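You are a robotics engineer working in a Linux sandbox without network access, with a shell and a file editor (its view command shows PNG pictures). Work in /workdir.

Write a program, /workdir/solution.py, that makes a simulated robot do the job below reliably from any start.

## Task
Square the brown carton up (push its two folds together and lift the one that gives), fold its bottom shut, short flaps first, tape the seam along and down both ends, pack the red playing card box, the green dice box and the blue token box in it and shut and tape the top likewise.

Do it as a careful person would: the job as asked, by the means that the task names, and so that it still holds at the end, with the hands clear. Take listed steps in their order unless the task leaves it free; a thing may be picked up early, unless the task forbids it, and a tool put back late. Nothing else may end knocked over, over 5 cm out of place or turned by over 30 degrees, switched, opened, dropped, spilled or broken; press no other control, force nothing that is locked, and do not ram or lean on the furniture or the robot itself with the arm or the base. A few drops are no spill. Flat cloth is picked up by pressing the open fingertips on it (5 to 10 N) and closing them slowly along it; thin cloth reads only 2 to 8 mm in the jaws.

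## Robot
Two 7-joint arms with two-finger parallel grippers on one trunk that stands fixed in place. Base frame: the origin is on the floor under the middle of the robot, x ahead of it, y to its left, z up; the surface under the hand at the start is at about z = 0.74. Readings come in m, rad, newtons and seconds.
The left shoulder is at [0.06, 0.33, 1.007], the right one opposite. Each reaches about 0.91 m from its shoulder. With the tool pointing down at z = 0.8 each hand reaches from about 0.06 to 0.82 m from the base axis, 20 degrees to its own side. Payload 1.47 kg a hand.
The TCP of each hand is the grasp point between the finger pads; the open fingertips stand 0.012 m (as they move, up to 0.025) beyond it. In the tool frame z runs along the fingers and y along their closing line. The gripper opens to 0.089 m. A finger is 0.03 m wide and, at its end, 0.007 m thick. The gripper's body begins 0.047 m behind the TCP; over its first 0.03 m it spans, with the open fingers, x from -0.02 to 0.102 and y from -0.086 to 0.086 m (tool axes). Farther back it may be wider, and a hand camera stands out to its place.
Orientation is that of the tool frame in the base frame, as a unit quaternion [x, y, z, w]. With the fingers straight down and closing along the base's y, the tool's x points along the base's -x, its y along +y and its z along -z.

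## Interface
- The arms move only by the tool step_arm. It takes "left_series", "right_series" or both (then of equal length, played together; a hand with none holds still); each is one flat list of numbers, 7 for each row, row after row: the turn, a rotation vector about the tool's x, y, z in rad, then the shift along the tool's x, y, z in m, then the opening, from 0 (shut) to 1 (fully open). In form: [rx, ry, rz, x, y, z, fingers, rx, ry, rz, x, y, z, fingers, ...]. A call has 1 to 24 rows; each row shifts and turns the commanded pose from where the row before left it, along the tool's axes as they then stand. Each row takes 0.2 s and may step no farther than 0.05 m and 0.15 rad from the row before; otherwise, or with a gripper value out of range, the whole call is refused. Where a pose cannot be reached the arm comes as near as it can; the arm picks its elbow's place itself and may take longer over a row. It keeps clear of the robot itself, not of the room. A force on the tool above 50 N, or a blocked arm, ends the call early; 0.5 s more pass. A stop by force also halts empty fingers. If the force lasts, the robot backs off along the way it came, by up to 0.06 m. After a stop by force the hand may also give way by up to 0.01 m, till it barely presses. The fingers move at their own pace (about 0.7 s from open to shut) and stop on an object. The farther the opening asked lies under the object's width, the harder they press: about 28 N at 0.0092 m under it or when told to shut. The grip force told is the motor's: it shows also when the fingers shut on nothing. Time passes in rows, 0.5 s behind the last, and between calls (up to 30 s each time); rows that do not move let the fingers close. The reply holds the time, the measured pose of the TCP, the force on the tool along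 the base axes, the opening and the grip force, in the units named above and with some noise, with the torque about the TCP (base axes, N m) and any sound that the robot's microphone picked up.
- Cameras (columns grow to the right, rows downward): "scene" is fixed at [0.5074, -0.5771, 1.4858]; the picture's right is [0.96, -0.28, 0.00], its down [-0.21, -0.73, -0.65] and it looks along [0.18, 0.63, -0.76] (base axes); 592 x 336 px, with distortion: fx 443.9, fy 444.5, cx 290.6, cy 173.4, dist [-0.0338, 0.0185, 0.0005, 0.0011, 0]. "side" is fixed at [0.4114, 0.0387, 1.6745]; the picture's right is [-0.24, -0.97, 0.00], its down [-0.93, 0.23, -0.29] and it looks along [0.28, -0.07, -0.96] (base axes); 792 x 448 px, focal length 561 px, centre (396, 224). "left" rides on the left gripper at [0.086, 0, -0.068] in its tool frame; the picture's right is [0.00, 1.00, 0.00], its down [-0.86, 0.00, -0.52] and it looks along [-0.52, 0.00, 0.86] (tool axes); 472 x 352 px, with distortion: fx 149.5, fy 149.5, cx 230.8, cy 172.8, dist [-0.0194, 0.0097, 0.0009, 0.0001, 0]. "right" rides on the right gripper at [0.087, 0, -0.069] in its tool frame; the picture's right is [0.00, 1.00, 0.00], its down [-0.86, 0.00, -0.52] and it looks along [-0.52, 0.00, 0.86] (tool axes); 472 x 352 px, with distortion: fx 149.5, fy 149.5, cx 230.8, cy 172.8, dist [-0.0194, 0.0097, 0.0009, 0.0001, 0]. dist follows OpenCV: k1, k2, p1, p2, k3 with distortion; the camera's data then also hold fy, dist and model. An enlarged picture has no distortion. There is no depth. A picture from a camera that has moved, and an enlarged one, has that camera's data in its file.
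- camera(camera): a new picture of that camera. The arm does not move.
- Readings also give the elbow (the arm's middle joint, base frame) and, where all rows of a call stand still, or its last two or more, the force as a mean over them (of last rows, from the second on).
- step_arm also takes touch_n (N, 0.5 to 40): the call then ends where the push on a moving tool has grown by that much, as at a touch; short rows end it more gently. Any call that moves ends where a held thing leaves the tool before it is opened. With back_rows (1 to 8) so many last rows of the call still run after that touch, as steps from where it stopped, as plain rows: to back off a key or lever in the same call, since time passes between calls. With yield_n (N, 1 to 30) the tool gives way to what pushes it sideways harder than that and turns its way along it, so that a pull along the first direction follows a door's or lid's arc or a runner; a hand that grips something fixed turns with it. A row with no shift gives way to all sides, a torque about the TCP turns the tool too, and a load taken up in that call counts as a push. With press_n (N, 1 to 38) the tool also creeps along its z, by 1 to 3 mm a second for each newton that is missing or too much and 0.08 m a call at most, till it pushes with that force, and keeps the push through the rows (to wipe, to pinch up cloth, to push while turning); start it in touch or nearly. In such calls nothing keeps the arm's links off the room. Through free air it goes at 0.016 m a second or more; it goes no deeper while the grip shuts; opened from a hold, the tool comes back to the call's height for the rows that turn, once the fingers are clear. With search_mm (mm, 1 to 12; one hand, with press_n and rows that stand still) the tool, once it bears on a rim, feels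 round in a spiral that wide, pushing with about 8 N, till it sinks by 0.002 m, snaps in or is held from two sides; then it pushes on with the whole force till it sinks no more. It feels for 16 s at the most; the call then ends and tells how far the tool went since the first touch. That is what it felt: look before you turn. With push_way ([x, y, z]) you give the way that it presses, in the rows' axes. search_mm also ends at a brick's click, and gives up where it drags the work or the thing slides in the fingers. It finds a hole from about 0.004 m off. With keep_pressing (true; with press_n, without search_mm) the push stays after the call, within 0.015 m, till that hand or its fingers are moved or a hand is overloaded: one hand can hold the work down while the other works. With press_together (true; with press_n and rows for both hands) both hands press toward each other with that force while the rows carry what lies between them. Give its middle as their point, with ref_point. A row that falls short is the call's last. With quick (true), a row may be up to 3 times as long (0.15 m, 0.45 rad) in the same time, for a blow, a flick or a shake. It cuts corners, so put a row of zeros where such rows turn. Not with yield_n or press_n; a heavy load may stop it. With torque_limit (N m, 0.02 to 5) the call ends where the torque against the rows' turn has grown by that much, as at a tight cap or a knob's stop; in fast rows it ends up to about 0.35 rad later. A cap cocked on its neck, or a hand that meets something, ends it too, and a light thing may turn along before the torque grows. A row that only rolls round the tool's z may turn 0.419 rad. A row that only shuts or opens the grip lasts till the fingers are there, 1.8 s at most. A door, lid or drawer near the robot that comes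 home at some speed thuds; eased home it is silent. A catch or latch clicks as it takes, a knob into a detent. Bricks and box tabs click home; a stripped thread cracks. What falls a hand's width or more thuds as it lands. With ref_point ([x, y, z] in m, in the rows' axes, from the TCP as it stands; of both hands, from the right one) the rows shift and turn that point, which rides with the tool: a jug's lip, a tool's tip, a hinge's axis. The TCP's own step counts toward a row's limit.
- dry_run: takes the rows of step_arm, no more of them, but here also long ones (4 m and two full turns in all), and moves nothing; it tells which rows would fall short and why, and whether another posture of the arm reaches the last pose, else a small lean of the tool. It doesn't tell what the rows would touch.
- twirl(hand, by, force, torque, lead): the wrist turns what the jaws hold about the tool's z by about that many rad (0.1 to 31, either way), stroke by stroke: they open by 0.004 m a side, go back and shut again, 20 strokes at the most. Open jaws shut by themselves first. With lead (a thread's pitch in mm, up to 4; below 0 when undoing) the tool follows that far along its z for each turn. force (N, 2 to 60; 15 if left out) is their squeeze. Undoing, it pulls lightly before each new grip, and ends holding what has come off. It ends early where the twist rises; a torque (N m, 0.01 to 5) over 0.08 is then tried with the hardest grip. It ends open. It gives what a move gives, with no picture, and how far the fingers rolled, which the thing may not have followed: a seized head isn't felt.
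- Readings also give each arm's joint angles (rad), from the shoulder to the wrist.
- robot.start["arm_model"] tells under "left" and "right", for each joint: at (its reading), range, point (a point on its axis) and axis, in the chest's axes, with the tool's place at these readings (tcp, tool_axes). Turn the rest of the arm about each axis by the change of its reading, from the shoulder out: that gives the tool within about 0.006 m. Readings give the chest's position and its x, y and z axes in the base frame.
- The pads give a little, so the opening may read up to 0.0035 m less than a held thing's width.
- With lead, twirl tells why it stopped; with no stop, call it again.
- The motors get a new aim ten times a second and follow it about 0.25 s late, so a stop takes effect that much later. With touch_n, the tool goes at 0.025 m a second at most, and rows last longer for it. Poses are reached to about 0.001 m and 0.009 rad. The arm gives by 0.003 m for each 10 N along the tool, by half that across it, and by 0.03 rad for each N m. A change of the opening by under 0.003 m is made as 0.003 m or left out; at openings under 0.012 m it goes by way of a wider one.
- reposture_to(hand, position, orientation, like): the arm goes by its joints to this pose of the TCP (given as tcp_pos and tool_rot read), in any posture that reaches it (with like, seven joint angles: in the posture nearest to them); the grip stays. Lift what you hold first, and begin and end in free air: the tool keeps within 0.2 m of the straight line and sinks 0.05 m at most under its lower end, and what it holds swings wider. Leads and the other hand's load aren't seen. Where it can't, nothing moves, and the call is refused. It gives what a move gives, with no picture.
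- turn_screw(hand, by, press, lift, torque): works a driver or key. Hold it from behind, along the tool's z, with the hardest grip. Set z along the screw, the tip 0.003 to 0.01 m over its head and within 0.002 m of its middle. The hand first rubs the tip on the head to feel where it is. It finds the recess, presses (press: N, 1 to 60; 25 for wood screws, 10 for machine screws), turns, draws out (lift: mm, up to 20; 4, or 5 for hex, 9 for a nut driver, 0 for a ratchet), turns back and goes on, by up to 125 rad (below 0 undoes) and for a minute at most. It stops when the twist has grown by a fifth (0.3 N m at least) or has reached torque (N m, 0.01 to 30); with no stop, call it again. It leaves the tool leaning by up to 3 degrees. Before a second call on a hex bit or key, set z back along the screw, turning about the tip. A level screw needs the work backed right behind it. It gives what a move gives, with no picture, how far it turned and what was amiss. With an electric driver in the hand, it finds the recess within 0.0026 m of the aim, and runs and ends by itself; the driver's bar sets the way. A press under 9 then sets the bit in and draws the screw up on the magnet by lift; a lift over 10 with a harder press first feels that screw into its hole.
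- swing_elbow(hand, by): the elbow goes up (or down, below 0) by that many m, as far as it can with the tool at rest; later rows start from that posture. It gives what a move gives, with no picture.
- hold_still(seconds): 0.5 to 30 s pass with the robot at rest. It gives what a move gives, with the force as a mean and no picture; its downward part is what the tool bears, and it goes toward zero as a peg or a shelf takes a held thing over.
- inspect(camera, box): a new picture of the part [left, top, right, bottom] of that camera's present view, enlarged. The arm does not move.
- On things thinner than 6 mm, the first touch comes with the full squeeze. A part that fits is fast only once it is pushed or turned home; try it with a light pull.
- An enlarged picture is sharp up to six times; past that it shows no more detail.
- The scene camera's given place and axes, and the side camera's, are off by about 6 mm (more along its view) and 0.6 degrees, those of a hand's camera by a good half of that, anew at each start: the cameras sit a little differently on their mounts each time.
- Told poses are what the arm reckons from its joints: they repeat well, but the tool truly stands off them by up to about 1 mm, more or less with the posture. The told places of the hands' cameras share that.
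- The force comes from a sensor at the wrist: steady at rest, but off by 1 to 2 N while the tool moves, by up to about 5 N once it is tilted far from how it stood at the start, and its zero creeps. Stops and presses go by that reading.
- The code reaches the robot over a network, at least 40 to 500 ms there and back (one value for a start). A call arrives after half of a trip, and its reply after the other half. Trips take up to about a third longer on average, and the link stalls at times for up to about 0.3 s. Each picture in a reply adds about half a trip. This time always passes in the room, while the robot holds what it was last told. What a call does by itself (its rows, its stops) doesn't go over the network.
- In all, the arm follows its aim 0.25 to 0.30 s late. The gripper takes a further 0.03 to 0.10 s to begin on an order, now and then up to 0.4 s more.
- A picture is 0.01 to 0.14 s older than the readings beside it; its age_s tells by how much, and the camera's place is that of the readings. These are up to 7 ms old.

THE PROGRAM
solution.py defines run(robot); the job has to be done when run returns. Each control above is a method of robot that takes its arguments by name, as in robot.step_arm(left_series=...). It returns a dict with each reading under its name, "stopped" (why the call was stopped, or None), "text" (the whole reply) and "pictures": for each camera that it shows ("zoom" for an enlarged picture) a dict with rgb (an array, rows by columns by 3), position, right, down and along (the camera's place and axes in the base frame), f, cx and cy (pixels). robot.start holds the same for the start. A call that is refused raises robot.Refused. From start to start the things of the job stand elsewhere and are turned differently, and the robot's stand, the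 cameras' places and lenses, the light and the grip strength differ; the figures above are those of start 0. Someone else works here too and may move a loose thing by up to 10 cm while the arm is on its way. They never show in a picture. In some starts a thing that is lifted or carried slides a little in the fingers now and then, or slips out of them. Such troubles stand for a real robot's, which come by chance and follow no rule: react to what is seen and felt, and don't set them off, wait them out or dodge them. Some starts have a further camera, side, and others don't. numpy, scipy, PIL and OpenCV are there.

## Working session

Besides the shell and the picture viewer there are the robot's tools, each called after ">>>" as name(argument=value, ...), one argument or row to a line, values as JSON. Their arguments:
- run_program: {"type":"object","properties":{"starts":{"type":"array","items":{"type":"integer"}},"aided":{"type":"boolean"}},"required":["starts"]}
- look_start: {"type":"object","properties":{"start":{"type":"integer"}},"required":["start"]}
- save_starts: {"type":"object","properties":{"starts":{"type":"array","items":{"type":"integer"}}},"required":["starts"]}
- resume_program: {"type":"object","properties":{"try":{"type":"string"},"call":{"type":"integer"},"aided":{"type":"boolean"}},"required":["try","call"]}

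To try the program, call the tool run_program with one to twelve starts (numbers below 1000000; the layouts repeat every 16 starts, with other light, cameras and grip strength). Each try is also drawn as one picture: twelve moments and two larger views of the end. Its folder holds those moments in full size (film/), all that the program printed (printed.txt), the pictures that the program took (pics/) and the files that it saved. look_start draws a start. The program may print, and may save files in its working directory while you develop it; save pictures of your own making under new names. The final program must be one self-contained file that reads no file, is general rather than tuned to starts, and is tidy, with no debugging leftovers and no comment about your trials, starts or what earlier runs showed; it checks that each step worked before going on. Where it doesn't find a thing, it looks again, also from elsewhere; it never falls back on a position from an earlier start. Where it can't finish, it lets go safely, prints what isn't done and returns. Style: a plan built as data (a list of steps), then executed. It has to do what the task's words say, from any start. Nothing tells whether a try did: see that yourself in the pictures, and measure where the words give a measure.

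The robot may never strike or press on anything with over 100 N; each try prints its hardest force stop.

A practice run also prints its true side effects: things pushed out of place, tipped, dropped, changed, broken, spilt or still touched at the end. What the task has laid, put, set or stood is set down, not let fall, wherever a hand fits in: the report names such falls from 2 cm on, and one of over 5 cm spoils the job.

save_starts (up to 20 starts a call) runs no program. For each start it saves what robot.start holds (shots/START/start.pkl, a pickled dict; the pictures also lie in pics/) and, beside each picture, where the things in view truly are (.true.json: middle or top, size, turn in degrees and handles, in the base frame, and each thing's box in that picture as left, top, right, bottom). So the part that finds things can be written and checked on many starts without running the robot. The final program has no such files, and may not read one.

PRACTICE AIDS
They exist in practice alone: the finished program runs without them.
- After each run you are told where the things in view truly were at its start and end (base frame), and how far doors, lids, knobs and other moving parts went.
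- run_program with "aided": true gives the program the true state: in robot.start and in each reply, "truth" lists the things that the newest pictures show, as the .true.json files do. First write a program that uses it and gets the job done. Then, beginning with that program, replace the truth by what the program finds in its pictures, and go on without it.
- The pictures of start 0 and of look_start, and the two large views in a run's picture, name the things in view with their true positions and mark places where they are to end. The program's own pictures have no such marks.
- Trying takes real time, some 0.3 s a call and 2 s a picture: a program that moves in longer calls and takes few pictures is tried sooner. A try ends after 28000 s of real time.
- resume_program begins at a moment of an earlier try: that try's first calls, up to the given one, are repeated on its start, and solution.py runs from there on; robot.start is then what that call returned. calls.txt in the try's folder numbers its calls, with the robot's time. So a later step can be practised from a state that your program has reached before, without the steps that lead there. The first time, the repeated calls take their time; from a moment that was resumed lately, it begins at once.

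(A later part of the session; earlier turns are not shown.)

```bash
cd /workdir; cat src/f_paths.py src/g_bench.py src/h_room.py
```

```text
# ---------------------------------------------------------------------------- poses at the carton

def series(pairs):
    """Pairs of poses, one after the other, as a list for each hand."""
    return {hand: [pair[hand] for pair in pairs] for hand in HANDS}


def over_end(place, hand, tilt):
    """A hand that leans out over its end of the carton. The left camera is turned ahead, which spares that wrist."""
    return leaning(SIDE[hand] * place.along, tilt, heading(place.yaw + (145 if hand == "left" else 0)))


def beside(place, height):
    """Both hands open above the carton's ends, their cameras looking at it."""
    return {hand: Pose(place.at(0.15 * side, 0, height), leaning(side * place.along, 15, heading(80) if hand == "left" else None), 1.0) for hand, side in SIDE.items()}


def fingering(arm, point, gap):
    """Shut fingertips on top of a point, the hand leaning toward its shoulder as far as reach demands."""
    back = (arm.shoulder - point) * (1, 1, 0)
    tilt = np.interp(np.linalg.norm(back), (0.55, 0.7, 0.86), (0, 18, 50))
    return touching(point, Z, leaning(unit(back), tilt, SIDE[arm.hand] * np.cross(Z, back)), 0.0, gap)


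def on_flat(rig, flat, spots, gap):
    points = {hand: flat.at(along, 0, np.interp(along, (-0.17, -0.03), (0.007, 0.012))) for hand, along in zip(HANDS, spots)}
    return {hand: fingering(rig.arms[hand], point, gap) for hand, point in points.items()}


def at_fold(base, hand, along, height, tilt):
    """The inner corner of the shut fingertips at a point, measured from the middle of the wall that lies on the table."""
    rot = leaning(SIDE[hand] * base.along, tilt)
    return Pose(base.at(along, 0, height) - rot @ (-0.015, 0, tip_length(0)), rot, 0.0)


def on_folds(base, square, gap):
    """The left hand behind the fold that stays and the right hand on the one that rises, with the walls opened to an angle."""
    tilt = np.interp(square, (45, 90), (5, 27))
    rise = max(WIDTH * sin(square) + np.interp(square, (30, 90, 120), (0.0015, -0.0015, 0.0015)), 0.006)
    return {"left": at_fold(base, "left", -LENGTH / 2 - 1.2 * gap, 0.033 * sin(tilt) - 0.0008, tilt),
            "right": at_fold(base, "right", LENGTH / 2 + WIDTH * cos(square) + 0.9 * gap, rise, np.interp(square, (22, 75), (8, 0)))}


def clamping(place, height, rolled, hold, gap, grip=0.35):
    """Both hands on the carton's ends, `hold` (toward the robot, up) off its middle, its top rolled away by an angle."""
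    spin = turn_matrix(-np.radians(rolled) * place.along)
    middle = place.at(height=height) + spin @ (hold[1] * Z - hold[0] * place.across)
    wrist = spin @ (Z * cos(50) - place.across * sin(50))
    return {hand: touching(middle + side * END * place.along, side * place.along,
                           tool_axes(-side * place.along * cos(45 + 6 * side) - wrist * sin(45 + 6 * side), -side * wrist), grip, gap)
            for hand, side in SIDE.items()}


def on_flap(hinge, out, fold, reach, rot, grip, gap=0.0, face=1):
    """Fingertips on the outer face (or the inner one, -1) of a flap that is folded in by an angle."""
    return touching(hinge + reach * (Z * cos(fold) - out * sin(fold)), face * (out * cos(fold) + Z * sin(fold)),
                    rot, grip, BOARD / 2 + gap)


def on_short_flaps(place, stance, fold, gap=0.0, reach=0.045):
    tilt = np.interp(fold, (90, 150), (20, 10))
    return {hand: on_flap(place.at(side * (END - BOARD / 2), 0, MIDDLE[stance] + SHORT_HINGE), side * place.along,
                          fold, reach, over_end(place, hand, tilt), 0.0, gap)
            for hand, side in SIDE.items()}


def on_long_flaps(place, stance, folds, gap=0.0, reach=0.045, face=1, tilt=32):
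    """The left hand on the near flap and the right hand on the far one."""
    return {hand: on_flap(place.at(0.008 * side, side * (FLANK - BOARD / 2), MIDDLE[stance] + LONG_HINGE), side * place.across,
                          fold, reach, over_end(place, hand, tilt), 0.0, gap, face)
            for (hand, side), fold in zip(SIDE.items(), np.broadcast_to(folds, 2))}


def on_lid(place, stance, along, across, bearing, grip, gap):
    """The left hand's fingertips on the shut flaps, the wrist low and turned to the far side by a bearing."""
    return touching(place.at(along, across, MIDDLE[stance] + LID), Z, leaning(heading(place.yaw + 180 - bearing), 50), grip, gap)


def on_gun(place, lift=0.0, grip=0.55):
    """The right hand on the handle of the lying gun, tilted so that the handle's tail bears against its body."""
    return Pose(place.at(-0.055, GUN_HANDLE[1], GUN_MIDDLE + 0.0025 + lift), leaning(-place.along, 46, place.along), grip)


def carrying(held, origin, axes):
    """The hand's pose that gives a held thing an origin and axes."""
    rot = axes @ held.rot.T
    return Pose(origin - rot @ held.pos, rot, held.grip)


def taping(place, stance, held, along, height, lean, facing=0.0, push=0.0):
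    """The right hand with the gun's roller at a point over the lid, the handle leaning the way it goes, to the left.

    The pose allows for the arm's give under a push on a surface that faces up (0), right (90) or left (-90).
    """
    nose = -Z * cos(lean) + place.along * sin(lean)
    axes = np.column_stack([nose, np.cross(nose, place.across), -place.across])
    force = -push * (Z * cos(facing) + place.along * sin(facing))
    swing = place.along * cos(lean - 10) + Z * sin(lean - 10)
    give = force * (0.0008, 0.0008, 0.0004) + 0.0012 * swing * (swing @ force)
    return carrying(held, place.at(along, 0, MIDDLE[stance] + LID + height) + give - axes @ GUN_ROLLER, axes)


class Grasp(NamedTuple):
    """How a hand holds a box: which way its fingers close, its tilt about that line, and how far off the middle."""
    hand: str
    turn: float
    tilt: float
    offset: float

    def pose(self, colour, place, lift=0.0, margin=0.0):
        """The hand at a box that stands `lift` above the table, with a margin between each finger and the box."""
        place, size = place.shifted(turn=self.turn), BOXES[colour]
        grip = min((size[int(self.turn) // 90 % 2] + 2 * margin) / FULL_OPENING, 1.0)
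        rot = leaning(place.across, self.tilt)
        tips = place.at(0, self.offset, lift + max(size[2] - 0.016, 0.004 + 0.015 * abs(sin(self.tilt))))
        return Pose(tips - rot[:, 2] * tip_length(0.63), rot, grip)


SEAM_HOLD = (-0.06, 0.0, 0)      # along, across and bearing of the left hand: on both flaps,
SIDE_HOLD = (-0.075, 0.061, 25)  # and out of the gun's way


# ---------------------------------------------------------------------------- what is known of the table

WALLS, NEAR, RIGHT, FAR, LEFT = range(5)  # the carton's angles: between its walls, and the folds of its upper flaps


class Bench:
    """Where the things are and what state the carton is in, kept up to date by looking."""

    def __init__(self, rig):
        self.rig = rig
        self.places = {}
        self.front = None        # the table's front edge, heading into the table
        self.leftmost = None     # how far to the left along that edge the table is known to go
        self.stance = "lying"
        self.angles = np.array([2.0, 0, 0, 0, 0])
        self.lower = 0           # the fold of the lower flaps
        self.packed = []
        self.attempt = 0         # how often the present step has been tried before

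    @property
    def carton(self):
        return self.places["carton"]

    @property
    def top(self):
        """The height of the carton's highest point."""
        return edge_points(self.blocks("carton"), 0.03)[:, 2].max() - TABLE

    def shape(self, name):
        if name == "carton":
            return carton_blocks(self.stance, self.angles[0], self.angles[1:], self.lower)
        return {"gun": gun_blocks, "leaflet": leaflet_blocks}.get(name, lambda: box_blocks(name))()

    def blocks(self, *names):
        return [block for name in names if name in self.places for block in stood(self.shape(name), self.places[name])]

    def others(self, *names):
        return self.blocks(*(name for name in self.places if name not in names and name not in self.packed))

    def overviews(self):
        """Pictures of the whole table from high up, each time with two more from elsewhere."""
        views = []
        self.rig.rise(0.35)
        for x, left, right in ((0.47, 0.04, -0.55), (0.56, 0.14, -0.38), (0.40, -0.06, -0.66)):
            ways = {hand: [Pose(np.array([x, y, TABLE + 0.37]), tool_axes(-Z, -SIDE[hand] * Y), 1.0)]
                    for hand, y in zip(HANDS, (left, right)) if not self.rig.holding[hand]}
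            self.rig.approach(**ways)
            views += [self.rig.picture(hand) for hand in ways]
            yield views

    def sight(self, name, hand, reaches=(0.025, 0.15)):
        """Looks for the gun or a box near its known place, from where the hand is. True if it is there."""
        look, outline = LOOKS[name], Outline(lambda: self.shape(name), spacing=0.005)
        for reach in reaches:
            views = [self.rig.picture(hand, edge_points(self.blocks(name), 0.02), reach + 0.02)]
            place, contrast = spot(views, look, self.places[name], reach, self.blocks(*{"gun", "red"} - {name}))
            fit = outline.refine(views, outline.search(views, place, 0.012, 12 if name == "gun" else 90, 0.003, 4))
            if contrast > 0.17 and fit.support > 0.5:
                self.places[name] = fit.place
                return True
        return False

    def in_hand(self, hand, grasped):
        """How the thing in a hand hangs, as a pose in the tool's axes; `grasped` is the hand at the thing lying at the origin."""
        name, pose = self.rig.holding[hand], self.rig.measured(hand)
        rot = grasped.rot @ pose.rot.T
        points = (edge_points(stood(self.shape(name), Place(0, 0, 0)), 0.02) - grasped.pos) @ rot + pose.pos
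        views = [self.rig.picture(hand, points, 0.02).placed(rot, grasped.pos - rot @ pose.pos)]

        def hanging(droop, sunk):
            pivot, spin = grasped.pos - TABLE * Z, turn_matrix(np.radians(droop) * grasped.rot[:, 1])
            return spin, pivot - spin @ pivot - 0.001 * sunk * Z

        outline = Outline(lambda *slip: [block.placed(*hanging(*slip)) for block in self.shape(name)], (0, 0), 0.004)
        shapes = list(itertools.product(range(-12, 13, 4), range(-3, 10, 3)))
        fit = outline.refine(views, outline.search(views, Place(0, 0, 0), 0.015, 0, 0.003, shapes=shapes))
        if fit.support < 0.4:
            raise Failure(f"the {name} is not in the hand as it should be")
        spin, shift = hanging(*fit.angles)
        return Pose((fit.place.world(shift) - grasped.pos) @ grasped.rot, grasped.rot.T @ fit.place.axes @ spin, pose.grip)

    def seek(self, names):
        """Looks all over the table for the gun or for boxes."""
        missing = list(names)
        for views in self.overviews():
            for name in list(missing):
                self.places[name] = spot(views, LOOKS[name], Place(0.55, -0.25, 0), 0.65, self.blocks(*{"gun"} - {name}))[0]
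                free = [hand for hand in HANDS if not self.rig.holding[hand]]
                if self.sight(name, min(free, key=lambda hand: abs(self.rig.aim[hand].pos[1] - self.places[name].y)), (0.025,)):
                    missing.remove(name)
            if not missing:
                return views
        raise Failure("not found: " + ", ".join(missing))

    def fit_carton(self, views, reach, turn, choices):
        """Matches the carton with pictures. The angles that have choices are measured, the others kept."""
        def build(*free):
            angles = self.angles.copy()
            angles[list(choices)] = free
            return carton_blocks(self.stance, angles[0], angles[1:], self.lower)

        coarse, fine = (Outline(build, self.angles[list(choices)], spacing) for spacing in (0.014, 0.008))
        place = self.carton if reach < 0.03 else coarse.search(views, self.carton, reach, turn, 0.008, 5)
        shapes = [(angle, *coarse.angles[1:]) for angle in choices.get(WALLS, ())]
        place = coarse.search(views, place, 0.02 + 0.001 * len(shapes), 12, shapes=shapes)
        if choices:
            coarse.angles = coarse.bend(views, place, dict(enumerate(choices.values())))
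            place = coarse.search(views, place, 0.008, 3, 0.002, 1.5)
            coarse.angles = coarse.bend(views, place, dict(enumerate(choices.values())))
        return fine.refine(views, place, coarse.angles)

    def sight_carton(self, hands=HANDS, choices=None):
        """Looks for the carton near its known place, from where the hands are. True if it is there."""
        choices = choices or {}
        for reach, turn in ((0.02, 12), (0.13, 40)):
            views = [self.rig.picture(hand, edge_points(self.blocks("carton"), 0.03), reach) for hand in hands]
            fit = self.fit_carton(views, reach, turn, choices)
            if fit.support > 0.45:
                self.places["carton"] = fit.place
                self.angles[list(choices)] = fit.angles
                return True
        return False

    def stand_by(self, hands=HANDS, rise=0.0):
        """Takes hands to their places above the carton's ends."""
        height = max(self.top, 0.12) + 0.08 + rise
        poses = beside(self.carton._replace(yaw=np.clip(self.carton.yaw, -115, -70)), height)
        self.rig.rise(height - 0.03, hands)
        self.rig.approach(**{hand: [self.rig.arms[hand].within_reach(poses[hand])] for hand in hands})

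    def view_carton(self, hands=HANDS, choices=None):
        """Measures the carton from above its ends, if need be from higher up."""
        for rise in (0.0, 0.1):
            self.stand_by(hands, rise)
            if self.sight_carton(hands, choices):
                return self.carton
        raise Failure("the carton is not to be seen as it should stand")

    def confirm(self, name, hands=HANDS):
        """A last look before touching a thing."""
        before = self.places[name]
        seen = self.sight_carton(hands) if name == "carton" else self.sight(name, hands[0])
        after = self.places[name]
        if not seen or before.distance(after) > 0.008 or abs(wrap(after.yaw - before.yaw, 90)) > 6:
            raise Moved(f"the {name} is not where it was")
        self.places[name] = before


# ---------------------------------------------------------------------------- choosing where to work

def cheapest(cost, start, reach, turn):
    """The place of least cost around a start, on ever finer grids."""
    for share in (1, 0.3, 0.1):
        steps = np.linspace(-share, share, 7)
        start = min((Place(start.x + x * reach, start.y + y * reach, start.yaw + yaw * turn)
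                     for x in steps for y in steps for yaw in (steps[::2] if turn else [0])), key=cost)
    return start


def strain(rig, pairs):
    """The cost of poses that stretch the arms or fold them tight."""
    stretches = np.array([rig.arms[hand].stretch(pose) for pair in pairs for hand, pose in pair.items()])
    return lacking(FULL_STRETCH - stretches, 0.03, 0.012) + lacking(stretches, 0.2, 0.015)


def crowding(bench, footprint, wanted, box_cost=np.inf):
    """The cost, as a function of its place, of bringing a footprint of blocks near the things on the table."""
    things = [(edge_points(bench.blocks(name), 0.012), *((0.01, box_cost) if name in BOXES else (0.005, np.inf)))
              for name in bench.places if name != "carton" and name not in bench.packed]
    return lambda place: sum(min(lacking(clearance(place.local(points), footprint), wanted, weight), most)
                             for points, weight, most in things)


def overhang(bench, points, wanted):
    """The cost of points that are not well on the table."""
    depth, left, _ = bench.front.local(points).T
    return lacking(depth, wanted, 0.008) + lacking(bench.leftmost - left, 0.0, 0.01)


def handy_yaw(rig, place):
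    """The carton's heading that suits the right wrist when it tapes, and keeps it clear of the left arm."""
    return 0.68 * yaw_of(place.at() - rig.arms["right"].shoulder) - 88


def squaring_cost(bench):
    """The cost, as a function of the flat carton's place, of squaring it there."""
    room = crowding(bench, [Block(np.array([-0.017, 0, 0]), (0.187, 0.116, 0.06)), Block(0.005 * X, (0.21, 0.02, 0.06))], 0.02)

    def cost(flat):
        base = flat.shifted(-WIDTH / 2)
        pairs = [on_folds(base, 0, -0.017), {"right": on_folds(base, 135, 0)["right"]}, clamping(base, FLANK, 0, (0.02, 0.04), 0)]
        return (room(flat) + strain(bench.rig, pairs) + ((flat.yaw + 90) / 15) ** 2 + ((flat.x - 0.5) / 0.08) ** 2
                + overhang(bench, flat.world([(-0.17, -0.05, 0), (0.17, -0.05, 0)]), 0.04))
    return cost


WORK_ROOM = [Block(np.zeros(3), (END + 0.02, 0.125, 0.06)), Block(0.2 * Z, (0.3, 0.16, 0.1))]


def work_place(bench, box_cost=np.inf):
    """Where the standing carton is best folded, taped and packed."""
    room = crowding(bench, WORK_ROOM, 0.025, box_cost)

    def cost(place):
        pairs = [{"left": on_lid(place, "on flaps", *SIDE_HOLD, 0, 0.02)}, clamping(place, 0.14, 90, (0.015, 0.032), 0.02),
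                 on_long_flaps(place, "on flaps", 0, 0.02, 0.1), on_short_flaps(place, "on flaps", 150)]
        return (room(place) + strain(bench.rig, pairs) + ((place.yaw - handy_yaw(bench.rig, place)) / 3) ** 2
                + ((place.x - 0.48) / 0.04) ** 2 + ((place.y + 0.19) / 0.1) ** 2
                + overhang(bench, place.world([(-END, -FLANK, 0), (END, -FLANK, 0)]), 0.03))
    return cheapest(cost, Place(0.5, -0.2, -78), 0.18, 18)


def sliding_route(bench, goal):
    """Places that take the flat carton toward a goal, round the other things, as far as one stroke can turn it."""
    room, start = crowding(bench, [Block(np.zeros(3), (0.172, 0.117, 0.06))], 0.025), bench.carton
    reach = min(1.0, 45 / max(abs(wrap(goal.yaw - start.yaw)), 1))

    def detour(direct):
        return cheapest(lambda place: room(place) + (place.distance(direct) / 0.04) ** 2
                        + overhang(bench, place.world([(-0.07, 0, 0), (0.07, 0, 0)]), 0.04), direct, 0.09, 0)
    return [start] + [goal if share == 1 else detour(start.toward(goal, share)) for share in np.linspace(0, reach, 6)[1:]]


def sliding_spots(bench, route):
    """Where along the flat carton the left and the right hand best press to take it along a route."""
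    def cost(spots):
        pairs = [on_flat(bench.rig, place, spots, 0) for place in route]
        apart = []
        for pair, (hand, other) in itertools.product(pairs, (HANDS, HANDS[::-1])):
            arm = Place(*pair[hand].pos[:2], yaw_of(pair[hand].pos - bench.rig.arms[hand].shoulder))
            ahead, aside, _ = arm.local(pair[other].pos)
            apart.append(max(ahead, SIDE[hand] * aside))
        return (strain(bench.rig, pairs) + lacking(apart, 0.15, 0.01) + lacking(np.ptp(spots), 0.22, 0.02) + (sum(spots) / 0.1) ** 2
                + overhang(bench, [place.at(along) for place in route for along in spots], 0.03))
    return min(itertools.permutations(np.linspace(-0.15, 0.15, 11), 2), key=cost)
```

```bash
cd /workdir; cat src/i_flat.py src/j_fold.py src/k_tape.py
```

```text
# ---------------------------------------------------------------------------- steps: from flat to square

def find_carton(bench):
    """Finds the flat carton. Three views of it from each hand then tell how the cameras sit on their mounts."""
    rig, shots = bench.rig, []
    coarse, fine = (Outline(lambda: bench.shape("carton"), spacing=spacing) for spacing in (0.012, 0.008))
    for views in bench.overviews():
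        place, contrast = spot(views, LOOKS["carton"], Place(0.55, -0.2, 0), 0.35)
        fit = coarse.refine(views, coarse.search(views, place, 0.04, 180, 0.008, 4))
        if contrast > 0.15 and fit.support > 0.35:
            break
    else:
        raise Failure("the carton is not to be seen")
    flat = bench.places["carton"] = fit.place._replace(yaw=wrap(fit.place.yaw + 90) - 90)
    for turn, height in ((125, 0.32), (85, 0.2), (40, 0.32)):
        poses = {}
        for hand, arm in rig.arms.items():
            pos = np.array([min(flat.x, 0.55), flat.y - 0.13 * SIDE[hand], TABLE + height])
            poses[hand] = arm.within_reach(Pose(pos, tool_axes(-Z, heading(yaw_of(pos - arm.shoulder) - SIDE[hand] * turn)), 1.0))
        rig.move(**poses)
        for hand in HANDS:
            view = rig.picture(hand, edge_points(bench.blocks("carton"), 0.03), 0.02)
            shots.append((hand, rig.measured(hand), view, fine.refine([view], coarse.search([view], flat, 0.02, 6))))
    if any(fit.support < 0.4 or fit.place.distance(flat) > 0.016 for *_, fit in shots):
        raise Moved("the views of the carton do not agree")
    rig.mount_error = mount_errors(shots, fine)


def find_the_rest(bench):
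    views = bench.seek(["gun", *BOXES])
    bench.front = border(views, Place(0.2, -0.25, 0), 0.4, 0.7, 0, 1)[0]
    bench.places["leaflet"] = border(views, bench.front.shifted(0.28), 0.35, 0.42, 0.35, -1)[0]
    bench.leftmost = max(bench.front.local(bench.places[name].at())[1] for name in BOXES)


def make_room(bench):
    """Slides the flat carton under two fingertips to where both hands have room and reach to square it."""
    rig, cost = bench.rig, squaring_cost(bench)
    goal = cheapest(cost, Place(0.5, -0.25, -90), 0.18, 24)
    for _ in range(6):
        flat = bench.view_carton()
        if cost(flat) < cost(goal) + 1 or flat.distance(goal) < 0.006 and abs(flat.yaw - goal.yaw) < 3:
            return
        route = sliding_route(bench, goal)
        spots = sliding_spots(bench, route)
        rig.approach(**series([on_flat(rig, flat, spots, 0.14)] + [on_flat(rig, place, spots, 0) for place in route]))
        bench.confirm("carton")
        rig.move(rest=2, **on_flat(rig, flat, spots, 0.008))
        rig.tare(*HANDS)
        gap = rig.bear(lambda gap: on_flat(rig, flat, spots, gap), -0.003, 6, 0.0006, -0.009)
        rig.move(step=0.012, **series([on_flat(rig, place, spots, gap) for place in route]))
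        bench.places["carton"] = route[-1]
    raise Failure("the carton does not follow the hands")


def square(bench):
    """Opens the walls, bends them well past square and lets them come back slowly."""
    rig, any_angle = bench.rig, {WALLS: np.arange(2, 120, 6)}
    place = bench.view_carton(choices=any_angle if bench.attempt else None)
    start = np.clip(bench.angles[WALLS], 2, 90)
    base = place.shifted(-WIDTH / 2 * cos(bench.angles[WALLS]))
    ready = on_folds(base, start, 0.009)
    rig.approach(**{hand: [pose.moved(0.13 * Z), pose, on_folds(base, 90, 0)[hand]] for hand, pose in ready.items()})
    bench.confirm("carton")
    rig.move(step=0.012, rest=2, **ready)
    rig.tare(*HANDS)
    if start < 12:
        break_folds(rig, base)
    rig.move(step=0.008, turn=0.05, **series([on_folds(base, angle, -0.0035) for angle in np.linspace(max(start, 30), 90, 7)]))
    rig.shift("right", -0.002 * Z)
    rig.move(step=0.02, left=[at_fold(base, "left", along, height, 27) for along, height in ((-0.106, 0.02), (-0.12, 0.08), (-0.24, 0.2))])
    rig.move(step=0.013, rest=2, right=[on_folds(base, angle, -0.002)["right"] for angle in range(95, 146, 5)])
    rig.move(step=0.008, rest=2, right=[on_folds(base, angle, -0.002)["right"].moved(np.interp(angle, (90, 120), (0.004, 0)) * Z)
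                                        for angle in range(140, 89, -5)])
    rig.shift("right", 0.012 * Z, step=0.002)
    bench.places["carton"], bench.angles[WALLS] = base, 90
    bench.view_carton(choices=any_angle)
    if abs(bench.angles[WALLS] - 90) > 7 + 2 * bench.attempt:
        raise Failure("the walls are not square")


def break_folds(rig, base):
    """Pushes the two folds together, harder each time, and lifts the right one until the walls have opened to 30 degrees."""
    lifting = [on_folds(base, angle, gap) for angle, gap in ((9, -0.014), (15, -0.009), (22, -0.005), (30, -0.004))]
    rig.bear(lambda gap: on_folds(base, 0, gap), -0.006, 8, 0.0007, -0.014)
    rig.move(step=0.003, **on_folds(base, 8, -0.007))
    for force in (29, 36, 42):
        rig.bear(lambda gap: on_folds(base, 8, gap), -0.0007 * force, force, 0.0007, -0.04)
        rig.move(step=0.008, **series(lifting))
        if np.linalg.norm(rig.force("right") - rig.force("left")) < 20:
            return
        rig.move(step=0.008, **series(lifting[::-1]))
    rig.move(step=0.004, **series([on_folds(base, 0, -0.007), on_folds(base, 0, 0.009)]))
    raise Failure("the folds do not give")


# ---------------------------------------------------------------------------- steps: rolling and folding

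# For the roll into each stance: where the hands clamp (toward the robot, up) and how far their fingers are spread.
CLAMPS = {"on flaps": (0.015, 0.032, 0.55), "lying": (0.04, 0.015, 0.35), "upright": (0.023, 0.03, 0.35)}


def roll(bench, stance):
    """Clamps the carton between both hands and rolls it a quarter turn away from the robot, onto the work place."""
    rig, start = bench.rig, bench.view_carton()
    goal, low, high = work_place(bench), MIDDLE[bench.stance], MIDDLE[stance]
    *hold, spread = CLAMPS[stance]
    carry = 0.06 if start.distance(goal) > 0.03 else 0.012

    def hands(share, lift, gap, grip=spread):
        height = low * cos(90 * share) + high * sin(90 * share) + lift
        return clamping(start.toward(goal, share), height, 90 * share, hold, gap, grip)

    rig.approach(**series([hands(0, bench.top - low + 0.07, 0.06)] + [hands(0, 0, 0)] + [hands(share, carry, 0) for share in np.linspace(0, 1, 7)] + [hands(1, 0.1, 0.06)]))
    rig.move(**hands(0, 0.07, 0.05))
    rig.settle(*HANDS)
    bench.confirm("carton")
    rig.move(step=0.025, rest=2, **hands(0, 0, 0.015))
    rig.tare(*HANDS)
    gap = rig.bear(lambda gap: hands(0, 0, gap), -0.004, 8, 0.0005, -0.012)
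    rig.move(step=0.02, **series([hands(share, carry, gap) for share in np.linspace(0, 1, 13)] + [hands(1, 0.012, gap)]))
    rig.move(step=0.004, rest=1, **hands(1, 0, gap))
    rig.move(step=0.004, **hands(1, 0, 0.004, spread + 0.1))
    rig.move(step=0.02, **series([hands(1, 0, 0.025), hands(1, 0.1, 0.06)]))
    if stance == "lying":
        bench.lower, bench.angles[NEAR:] = 90, 0
    bench.places["carton"], bench.stance = goal, stance
    bench.view_carton(choices={WALLS: np.arange(74, 107, 4)})


def fold_short_flaps(bench):
    """Bends both short flaps far in, so that they spring back to level."""
    rig, place = bench.rig, bench.view_carton()

    def hands(fold, gap=0.0, reach=0.045):
        return on_short_flaps(place, bench.stance, fold, gap, reach)

    rig.approach(**series([hands(0, 0.02, 0.13), hands(90), hands(165)]))
    rig.move(**hands(0, 0.012))
    rig.move(step=0.012, rest=1, **series([hands(fold) for fold in np.linspace(0, 165, 16)]))
    rig.move(step=0.012, **series([hands(fold) for fold in range(155, 79, -15)] + [hands(70, 0.05)]))
    bench.angles[[RIGHT, LEFT]] = 90
    bench.view_carton(choices=dict.fromkeys((RIGHT, LEFT), np.arange(0, 120, 5)))
    if bench.angles[[RIGHT, LEFT]].min() < 76:
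        raise Failure("a short flap has sprung back too far")


def fold_long_flaps(bench):
    """Folds both long flaps down; they spring back half way."""
    rig, place = bench.rig, bench.view_carton()

    def hands(fold, gap=0.0, reach=0.045):
        return on_long_flaps(place, bench.stance, fold, gap, reach)

    start = bench.angles[[NEAR, FAR]]
    rig.approach(**series([hands(start, 0.01, 0.14), hands(45), hands(90)]))
    rig.move(**hands(start, 0.012))
    rig.move(step=0.01, rest=1, **series([hands(folds) for folds in np.linspace(start, 90, 13)]))
    rig.move(step=0.012, **series([hands(fold) for fold in range(80, 29, -10)] + [hands(30, 0.02, 0.1)]))
    bench.angles[[NEAR, FAR]] = 42
    bench.view_carton(choices=dict.fromkeys((NEAR, FAR), np.arange(-40, 91, 4)))
    if bench.angles[[NEAR, FAR]].min() < 25:
        raise Failure("a long flap is not folded")


# ---------------------------------------------------------------------------- steps: taping

ON_END, ON_LID = END + ROLLER_RADIUS, ROLLER_RADIUS
# The roller's way: along, height, the gun's lean, and which way the surface faces.
STRIP_START = [(ON_END, -0.062, 5, 90), (ON_END, -0.035, 5, 90), (ON_END, -0.006, 5, 90), (0.1125, 0.004, 5, 55),
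               (0.106, 0.01, 5, 25), (0.095, ON_LID, 5, 0), (0.07, ON_LID, 5, 0), (0.045, ON_LID, 5, 0)]
STRIP_REST = [(0.02, ON_LID, 10, 0), (-0.005, ON_LID, 12, 0), (-0.03, ON_LID, 18, 0), (-0.055, ON_LID, 28, 0),
              (-0.075, ON_LID, 37, 0), (-0.093, ON_LID, 46, 0)]
STRIP_END = [(-0.106, 0.01, 47, -25), (-0.1125, 0.004, 47, -55), (-ON_END, -0.008, 47, -90), (-ON_END, -0.028, 47, -90),
             (-ON_END, -0.05, 47, -90), (-ON_END, -0.07, 47, -90)]
ROLLER_FORCE = 6.5


def take_gun(bench):
    rig = bench.rig
    if rig.holding["right"]:
        return
    rig.rise(0.33, ["right"])
    rig.approach(right=[on_gun(bench.places["gun"], lift) for lift in (0.28, 0, 0.37)])
    rig.move(right=on_gun(bench.places["gun"], 0.14))
    if not bench.sight("gun", "right"):
        bench.seek(["gun"])
        raise Moved("the gun is not where it was")
    place = bench.places["gun"]
    rig.move(right=on_gun(place, 0.07))
    rig.settle("right")
    bench.confirm("gun", ["right"])
    if rig.move(step=0.01, touch=10, right=on_gun(place)):
        raise Failure("the hand meets something above the handle")
    rig.grip(right=0.0)
    if abs(rig.width("right") - 0.022) > 0.004:
        rig.grip(right=0.55)
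        raise Failure("the handle is not between the fingers")
    rig.holding["right"] = "gun"
    rig.shift("right", 0.03 * Z, step=0.006)


def tape(bench):
    """With the left hand holding the flaps down, rolls one strip up the right end, along the seam and down the left end."""
    rig, stance = bench.rig, bench.stance
    grasped = on_gun(Place(0, 0, 0))
    held = Pose((TABLE * Z - grasped.pos) @ grasped.rot, grasped.rot.T, 0.0)
    ready = taping(bench.carton.shifted(END + 0.12, 0, -20), "on flaps", held, 0, 0.1, 5)
    rig.rise(0.4, ["right"])
    rig.approach(right=[ready] + [taping(bench.carton, stance, held, *where) for where in STRIP_START + STRIP_REST + STRIP_END])
    place = bench.view_carton(["left"])
    held = bench.in_hand("right", grasped)
    push = ROLLER_FORCE

    def gun(*where):
        return taping(place, stance, held, *where)

    def left(hold, grip, gap):
        return on_lid(place, stance, *hold, grip, gap)

    def roll_along(way):
        nonlocal push
        for *where, facing in way:
            for _ in range(4):
                rig.move(step=0.007, turn=0.06, rest=2, right=gun(*where, facing, push))
                missing = ROLLER_FORCE - rig.force("right") @ (Z * cos(facing) + place.along * sin(facing))
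                if facing % 90:
                    push = ROLLER_FORCE
                    break
                push += np.clip(0.8 * missing, -5, 5)
                if missing < 2:
                    break
            else:
                raise Failure("the roller does not bear on the carton")

    rig.approach((55, 95), left=[left(SEAM_HOLD, 0.75, 0.12), left(SEAM_HOLD, 0, 0), left(SIDE_HOLD, 0, 0)])
    rig.move(rest=2, left=left(SEAM_HOLD, 0.75, 0.05))
    rig.tare("left")
    rig.move(step=0.005, left=[left(SEAM_HOLD, grip, gap) for grip, gap in ((0.65, 0.02), (0.5, 0), (0.3, -0.003))])
    rig.bear(lambda gap: {"left": left(SEAM_HOLD, 0.2, gap)}, -0.006, 12, 0.0006, -0.016)
    rig.move(rest=2, right=[gun(ON_END + 0.04, 0.0, 5), gun(ON_END + 0.015, -0.062, 5)])
    rig.tare("right")
    rig.sounds.clear()
    roll_along(STRIP_START)
    if "rip" not in rig.sounds:
        raise Failure("the tape has not taken hold")
    rig.move(step=0.02, rest=2, left=[left(SEAM_HOLD, 0.3, 0.025), left(SIDE_HOLD, 0.0, 0.025), left(SIDE_HOLD, 0.0, 0.008)])
    rig.tare("left")
    rig.bear(lambda gap: {"left": left(SIDE_HOLD, 0.0, gap)}, -0.006, 12, 0.0006, -0.016)
    roll_along(STRIP_REST)
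    rig.zero["right"] += place.along * (rig.force("right") @ place.along)
    roll_along(STRIP_END)
    rig.sounds.clear()
    for lean in (41, 36, 31, 26):
        rig.move(step=0.005, turn=0.05, rest=2, right=gun(-ON_END, -0.07, lean, -90, push))
        if "snap" in rig.sounds:
            break
    rig.move(step=0.006, right=gun(-ON_END - 0.02, -0.066, 35))
    rig.move(left=[left(SIDE_HOLD, 0.0, 0.02), left(SIDE_HOLD, 0.0, 0.04).moved(0.03 * place.across)])
    rig.move(step=0.025, right=[gun(-ON_END - 0.02, 0.06, 25), gun(0.0, 0.08, 10), ready])
    bench.angles[NEAR:] = 90
    bench.view_carton(["left"])


def return_gun(bench):
    rig, place = bench.rig, bench.places["gun"]
    rig.approach(right=[on_gun(place, lift, 0.0) for lift in (0.37, 0, 0.3)])
    rig.move(right=on_gun(place, 0.08, 0.0))
    rig.settle("right")
    laid = carrying(bench.in_hand("right", on_gun(Place(0, 0, 0))), place.at(), place.axes)
    rig.move(step=0.02, right=laid.moved(0.015 * Z))
    rig.move(step=0.003, touch=3, right=laid.moved(-0.006 * Z))
    rig.holding["right"] = None
    rig.grip(right=0.55)
    rig.move(step=0.02, right=on_gun(place, 0.14))
    if not bench.sight("gun", "right"):
        raise Failure("the gun does not lie where it was put")
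    rig.rise(0.33, ["right"])
    rig.approach(right=[beside(bench.carton, 0.33)["right"]])
```

```bash
cd /workdir; cat src/l_pack.py src/z_plan.py dev/harness.py dev/build.py dev/all.sh dev/ed.py
```

```text
# ---------------------------------------------------------------------------- steps: packing

# Across and height of each box in the carton. They are stacked in the middle, so that the short flaps can dip past them.
SEATS = {"red": (0.0, BOARD), "green": (-0.034, BOARD + 0.02), "blue": (0.031, BOARD + 0.02)}


def spread_flaps(bench):
    """Bends the long flaps outward to make room for a hand."""
    rig, place = bench.rig, bench.view_carton()

    def hands(fold, gap=0.0, reach=0.055):
        return on_long_flaps(place, "upright", fold, gap, reach, -1, 20)

    start = bench.angles[[NEAR, FAR]]
    rig.approach(**series([hands(start, 0.004, 0.13), hands(-40), hands(-85)]))
    rig.move(**hands(start, 0.004))
    rig.move(step=0.012, rest=1, **series([hands(folds) for folds in np.linspace(start, -85, 10)]))
    rig.move(step=0.015, **series([hands(fold) for fold in range(-75, -24, 10)] + [hands(-20, 0.004, 0.11)]))
    bench.angles[[NEAR, FAR]] = -38
    bench.view_carton(choices=dict.fromkeys((NEAR, FAR), np.arange(-70, 20, 4)))
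    if bench.angles[[NEAR, FAR]].max() > -22:
        raise Failure("a long flap is still in the way")


def seat(carton, colour, grasp, turn):
    return carton.shifted(0, SEATS[colour][0], turn - grasp.turn)


def choose_grasp(bench, colour):
    """The grasp, and the hand's turn in the carton, with the most room and reach at both ends; and its cost."""
    place, size = bench.places[colour], BOXES[colour]
    around, inside = bench.others(colour), bench.blocks("carton", *bench.packed)
    options = []
    for tilt, offset, turn in itertools.product(range(-30, 31, 10), np.linspace(-1, 1, 7) * (size[1] / 2 - 0.016), (0, 180)):
        grasp = Grasp("left", 0, tilt, offset)
        packing = grasp.pose(colour, seat(bench.carton, colour, grasp, turn), SEATS[colour][1], 0.005)
        there = lacking(hand_room(packing, inside), 0.006, 0.002) + (tilt / 25) ** 2 + (offset / 0.02) ** 2
        for hand, way in itertools.product(HANDS, range(0, 360, 90 if size[1] < 0.06 else 180)):
            arm, grasp = bench.rig.arms[hand], Grasp(hand, way, tilt, offset)
            picking = grasp.pose(colour, place, 0, 0.01)
            cost = there + 2 * (hand == "right") + lacking([FULL_STRETCH - arm.stretch(pose) for pose in (picking, picking.moved(0.08 * Z), packing.moved(0.18 * Z))], 0.01, 0.004)
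            cost += lacking([145 - abs(arm.twist(pose) + 12) for pose in (picking, packing)], 0, 6)
            if cost < 100:
                options.append((cost + lacking(hand_room(picking, around), 0.006, 0.001), grasp, turn))
    return min(options, default=(np.inf, None, None))


def look_at_box(bench, colour):
    """Brings the nearer hand above a box and measures its place. Returns that hand."""
    rig, place = bench.rig, bench.places[colour]
    hand = "left" if place.y > bench.carton.y - 0.1 else "right"
    step_aside(bench, hand)
    ahead = unit((place.at() - rig.arms[hand].shoulder) * (1, 1, 0))
    rig.approach(**{hand: [rig.arms[hand].within_reach(Pose(place.at(height=0.25) - 0.06 * ahead, leaning(-ahead, 12, ahead), 1.0))]})
    if not bench.sight(colour, hand):
        bench.seek([colour])
        raise Moved(f"the {colour} box is not where it was")
    return hand


def step_aside(bench, working):
    """Lifts both hands over the flaps and takes the idle one out of the way."""
    rig, idle = bench.rig, HANDS[working == "left"]
    rig.rise(0.24)
    rig.approach(**{idle: [Pose(np.array([0.45, -0.48 * SIDE[idle] - 0.12, TABLE + 0.33]), tool_axes(-Z, -SIDE[idle] * Y), 1.0)]})


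def slide_box(bench, colour, hand, reserved=()):
    """Slides a box under a fingertip to a free place within easy reach."""
    rig, arm, start = bench.rig, bench.rig.arms[hand], bench.places[colour]
    around = bench.others(colour)

    def cost(place):
        way = np.linspace(start.at(height=0.01), place.at(height=0.01), 6)
        return (lacking(clearance(way[2:], around), 0.055, 0.01) + lacking(clearance(way[-1], [*around, *reserved]), 0.08, 0.012)
                + lacking(0.64, np.linalg.norm((place.at() - arm.shoulder)[:2]), 0.01) + overhang(bench, [place.at()], 0.06)
                + ((place.distance(start) - 0.04) / 0.08) ** 2)

    goal = cheapest(cost, start, 0.18, 0)

    def finger(place, gap):
        return {hand: fingering(arm, place.at(height=BOXES[colour][2]), gap)}

    rig.approach(**{hand: [arm.within_reach(finger(start, 0.2)[hand]), finger(start, 0)[hand], finger(goal, 0)[hand]]})
    rig.move(rest=2, **{hand: [finger(start, gap)[hand] for gap in (0.05, 0.008)]})
    rig.tare(hand)
    gap = rig.bear(lambda gap: finger(start, gap), -0.002, 4, 0.0006, -0.008)
    rig.move(step=0.01, **{hand: [finger(goal, gap)[hand], finger(goal, 0.02)[hand]]})
    bench.places[colour] = goal


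def clear_work_place(bench):
    """Slides aside any box that lies where the carton is to stand."""
    reserved = stood(WORK_ROOM, work_place(bench, box_cost=6))
    for colour in BOXES:
        if clearance(edge_points(bench.blocks(colour)), reserved) < 0:
            slide_box(bench, colour, look_at_box(bench, colour), reserved)
            look_at_box(bench, colour)


def pack(bench, colour):
    rig = bench.rig
    for _ in range(3):
        looking = look_at_box(bench, colour)
        cost, grasp, turn = choose_grasp(bench, colour)
        if cost < 12:
            break
        slide_box(bench, colour, looking)
    else:
        raise Failure(f"the {colour} box cannot be grasped")
    hand, place, floor = grasp.hand, bench.places[colour], SEATS[colour][1]
    step_aside(bench, hand)
    above = rig.arms[hand].within_reach(grasp.pose(colour, place, 0.21, 0.015))
    over = grasp.pose(colour, seat(bench.carton, colour, grasp, turn), 0.2, -0.002)
    rig.approach(**{hand: [above, grasp.pose(colour, place), above, *rig.arms[hand].way_round(above, over)]})
    rig.move(**{hand: grasp.pose(colour, place, 0.06, 0.015)})
    rig.settle(hand)
    bench.confirm(colour, [hand])
    if rig.move(step=0.01, touch=6, **{hand: grasp.pose(colour, place, 0, 0.01)}):
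        raise Failure(f"the hand meets something at the {colour} box")
    shut = grasp.pose(colour, Place(0, 0, 0), 0, -0.002)
    rig.grip(**{hand: shut.grip})
    if rig.reading[hand + "_grasp_force"] < 5:
        rig.grip(**{hand: 1.0})
        raise Failure(f"the {colour} box is not between the fingers")
    rig.holding[hand] = colour
    rig.shift(hand, 0.05 * Z, step=0.015)
    rig.move(**{hand: above.opened(shut.grip)})
    rig.approach(**{hand: [over, over.moved(-0.2 * Z)]})
    if not bench.sight_carton([hand]):
        raise Failure("the carton is not under the hand")
    held, goal = bench.in_hand(hand, shut), seat(bench.carton, colour, grasp, turn)
    rig.move(step=0.025, **{hand: [carrying(held, goal.at(height=height), goal.axes) for height in (0.17, floor + 0.045)]})
    rig.move(step=0.004, touch=3, **{hand: carrying(held, goal.at(height=floor - 0.004), goal.axes)})
    rig.holding[hand] = None
    rig.grip(**{hand: shut.grip + 0.16})
    rig.shift(hand, 0.06 * Z, step=0.015)
    bench.packed.append(colour)
    bench.places[colour] = goal
    rig.rise(0.22, [hand])


# ---------------------------------------------------------------------------- the plan

class Step(NamedTuple):
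    title: str
    action: object
    arguments: tuple = ()


PLAN = [
    Step("find the carton", find_carton),
    Step("find the tape gun, the boxes and the free room", find_the_rest),
    Step("clear a place to work", clear_work_place),
    Step("slide the carton clear", make_room),
    Step("square the carton", square),
    Step("stand it bottom up", roll, ("on flaps",)),
    Step("fold the bottom's short flaps", fold_short_flaps),
    Step("fold the bottom's long flaps", fold_long_flaps),
    Step("take the tape gun", take_gun),
    Step("tape the bottom", tape),
    Step("put the gun back", return_gun),
    Step("lay the carton on its side", roll, ("lying",)),
    Step("stand it upright", roll, ("upright",)),
    Step("spread the top's long flaps", spread_flaps),
    Step("pack the red playing card box", pack, ("red",)),
    Step("pack the green dice box", pack, ("green",)),
    Step("pack the blue token box", pack, ("blue",)),
    Step("fold the top's short flaps", fold_short_flaps),
    Step("fold the top's long flaps", fold_long_flaps),
    Step("take the tape gun again", take_gun),
    Step("tape the top", tape),
    Step("put the gun back for good", return_gun),
]
ATTEMPTS = 4


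def let_go(bench):
    bench.rig.rise(0.3)


def perform(bench, step):
    """Tries a step a few times, each time from what is then to be seen. True if it worked."""
    for bench.attempt in range(ATTEMPTS):
        try:
            step.action(bench, *step.arguments)
            return True
        except Failure as trouble:
            print(f"{step.title}: {trouble}")
            let_go(bench)
    return False


def run(robot):
    bench = Bench(Rig(robot))
    for index, step in enumerate(PLAN):
        if not perform(bench, step):
            print("Not done: " + "; ".join(step.title for step in PLAN[index:]))
            return
    print("The carton is packed and taped.")
import pickle, os, sys, time, glob, traceback
np.set_printoptions(precision=4, suppress=True, linewidth=170)
TRUTH={}; SEEN={}; COUNT=[0]; VIEWS=[]; BENCH=[None]; LOG=open('log.txt','w'); BRIEF=[]
def log(*a): print(COUNT[0],*a,file=LOG); LOG.flush()
def _note(r):
    for t in r.get('truth') or []:
        k=t['name'].replace('brown carton ',''); TRUTH[k]=t; SEEN[k]=COUNT[0]
_call=Rig.call
def _where():
    fs=[f for f in traceback.extract_stack() if f.name not in('_where','_call2','play','move','call','<module>','shift','grip','run','perform','<lambda>','<listcomp>','_picture2','picture','wrapped') and f.filename==_call.__code__.co_filename]
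    return '>'.join(f.name for f in fs[:3])+''
def _call2(s,name,**a):
    try: r=_call(s,name,**a)
    except s.robot.Refused as e: log('REFUSED',name,str(e)[:200]); COUNT[0]+=int(CFG.get('refcount',0)); raise
    COUNT[0]+=1; _note(r)
    if name!='inspect':
        extra=[l for l in r['text'].split('\n') if not l.startswith(('t:','left_','right_','chest','left joints','right joints','stops so far'))]
        hs=[h for h in HANDS if h+'_series' in a or a.get('hand')==h]
        log('t%.0f'%r['t'],_where(),*['%s F%s w%.1f e%.1f sw%.0f q%s'%(h[0].upper(),np.round(s.force(h),1),1e3*s.width(h),1e3*np.linalg.norm(s.measured(h).pos-s.aim[h].pos),s.arms[h].swivel(s.joints(h)),np.round(s.joints(h)[4:],1)) for h in hs],('TEXT '+' | '.join(extra)[:260]) if extra else '')
    return r
Rig.call=_call2
_picture=Rig.picture
def _picture2(s,hand,*a,**k):
    v=_picture(s,hand,*a,**k); v.pose=s.measured(hand); v.hand=hand; VIEWS.append(v); del VIEWS[:-8]; return v
Rig.picture=_picture2
def plain(o):
    if isinstance(o,(Pose,Place,Block,Fit)): return ('@',type(o).__name__,[plain(x) for x in o])
    if isinstance(o,(Rig,Bench,Arm,View)): return ('@@',type(o).__name__,{k:plain(v) for k,v in o.__dict__.items() if k not in('robot','tones','unhidden')})
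    if isinstance(o,dict): return {k:plain(v) for k,v in o.items() if k not in('pictures','truth')}
    if isinstance(o,list): return [plain(v) for v in o]
    return o
def rich(o):
    if isinstance(o,tuple) and len(o)==3 and isinstance(o[0],str) and o[0]=='@': return globals()[o[1]](*[rich(x) for x in o[2]])
    if isinstance(o,tuple) and len(o)==3 and isinstance(o[0],str) and o[0]=='@@':
        x=object.__new__(globals()[o[1]]); x.__dict__.update(rich(o[2])); return x
    if isinstance(o,dict): return {k:rich(v) for k,v in o.items()}
    if isinstance(o,list): return [rich(v) for v in o]
    return o
def fresh(n=2): return {k:t for k,t in TRUTH.items() if SEEN[k]>COUNT[0]-n}
def keep(tag,views,**more):
    b=BENCH[0]
    pickle.dump(plain(dict(tag=tag,views=list(views),truth=fresh(len(views)),T=fresh(len(views)),bench={k:v for k,v in b.__dict__.items() if k!='rig'},**more)),open('shot_%04d_%s.pkl'%(COUNT[0],tag),'wb'))
exec(open('/workdir/dev/truth.py').read())
_fit=Bench.fit_carton
def _fit2(s,views,reach,turn,choices):
    t=time.process_time(); f=_fit(s,views,reach,turn,choices); keep('carton',views,args=[reach,turn,choices],fit=f)
    log('FIT',s.stance,'n%d'%len(views),'at',np.round(f.place,3),'sup %.2f'%f.support,dict(zip(choices,np.round(f.angles).astype(int).tolist())),carton_error(fresh(len(views)),s,f),'%.1fs'%(time.process_time()-t)); return f
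Bench.fit_carton=_fit2
_sight=Bench.sight
def _sight2(s,name,*a,**k):
    r=_sight(s,name,*a,**k); keep(name,VIEWS[-1:]); T=fresh(1).get(NAMES[name])
    log('SIGHT',name,r,np.round(s.places[name],3),'err',err(s.places[name],Place(*T['centre'][:2],T['yaw']),360 if name=='gun' else 180) if T else '?'); return r
Bench.sight=_sight2
def _sig(r): return np.r_[r['t']/100,r['left_tcp_pos'],r['right_tcp_pos']]
def run(robot):
    first=0; t0=time.time()
    if robot.start['t']>0.5:
        fs=glob.glob('/workdir/dev/st/*.st'); f=min(fs,key=lambda f:(round(np.linalg.norm(np.array(os.path.basename(f)[:-3].split('_'),float)-_sig(robot.start)),3),-os.path.getmtime(f)))
        bench,first,COUNT[0],tr=pickle.load(open(f,'rb')); bench=rich(bench); bench.rig.robot=robot; bench.rig.reading.update(robot.start); TRUTH.update(tr); SEEN.update(dict.fromkeys(tr,-9))
        log('resumed',os.path.basename(f),_sig(robot.start))
        for o,n in((bench,Bench(None)),):
            for k,v in n.__dict__.items(): o.__dict__.setdefault(k,v)
    else: bench=Bench(Rig(robot))
    BENCH[0]=bench; _note(robot.start)
    globals()['ATTEMPTS']=int(CFG.get('tries',ATTEMPTS))
    try:
        for i in range(first,len(PLAN)+1):
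            pickle.dump((plain(bench),i,COUNT[0],TRUTH),open('/workdir/dev/st/'+'_'.join('%.4f'%x for x in _sig(bench.rig.reading))+'.st','wb'))
            BRIEF.append('%d@%d'%(i,COUNT[0]))
            if i>=int(CFG.get('stop',len(PLAN))): break
            log('=====',i,PLAN[i].title)
            if not perform(bench,PLAN[i]): print('GAVE UP',i,PLAN[i].title); break
        if 'after' in globals(): after(bench)
    except Exception: print(traceback.format_exc()[-900:])
    print(' '.join(BRIEF),'t %.0f real %.0f'%(bench.rig.reading['t'],time.time()-t0))
"""usage: build.py [final] | [scratch.py] [key=value ...]   -> /workdir/solution.py"""
import sys,glob
src=''.join(open(f).read() for f in sorted(glob.glob('/workdir/src/*.py')))
args=sys.argv[1:]
if args!=['final']:
    cfg=dict(a.split('=',1) for a in args if '=' in a)
    src+='\n\nCFG=%r\n'%cfg+open('/workdir/dev/harness.py').read()
    for a in args:
        if '=' not in a: src+='\n'+open('/workdir/dev/'+a).read()
open('/workdir/solution.py','w').write(src); compile(src,'solution.py','exec')
export OMP_NUM_THREADS=1; cd /workdir/dev; python fake.py 0 1 2 3 4 5 6 7 $@ > /tmp/a.txt 2>&1 & python fake.py 8 9 10 11 12 13 14 15 $@ > /tmp/b.txt 2>&1; wait; cat /tmp/a.txt /tmp/b.txt | sed 's/[0-9]* fold_long_flaps . hands [-0-9.]*\( | \)\?//g; s/[0-9]* spread_flaps . hands [-0-9.]* | //g'
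def sub(f,a,b):
    s=open('/workdir/src/'+f).read(); assert a in s,(f,a); open('/workdir/src/'+f,'w').write(s.replace(a,b))
def cut(f,a,z,b):
    s=open('/workdir/src/'+f).read(); i=s.index(a); j=s.index(z,i) if z else len(s); open('/workdir/src/'+f,'w').write(s[:i]+b+s[j:])
```

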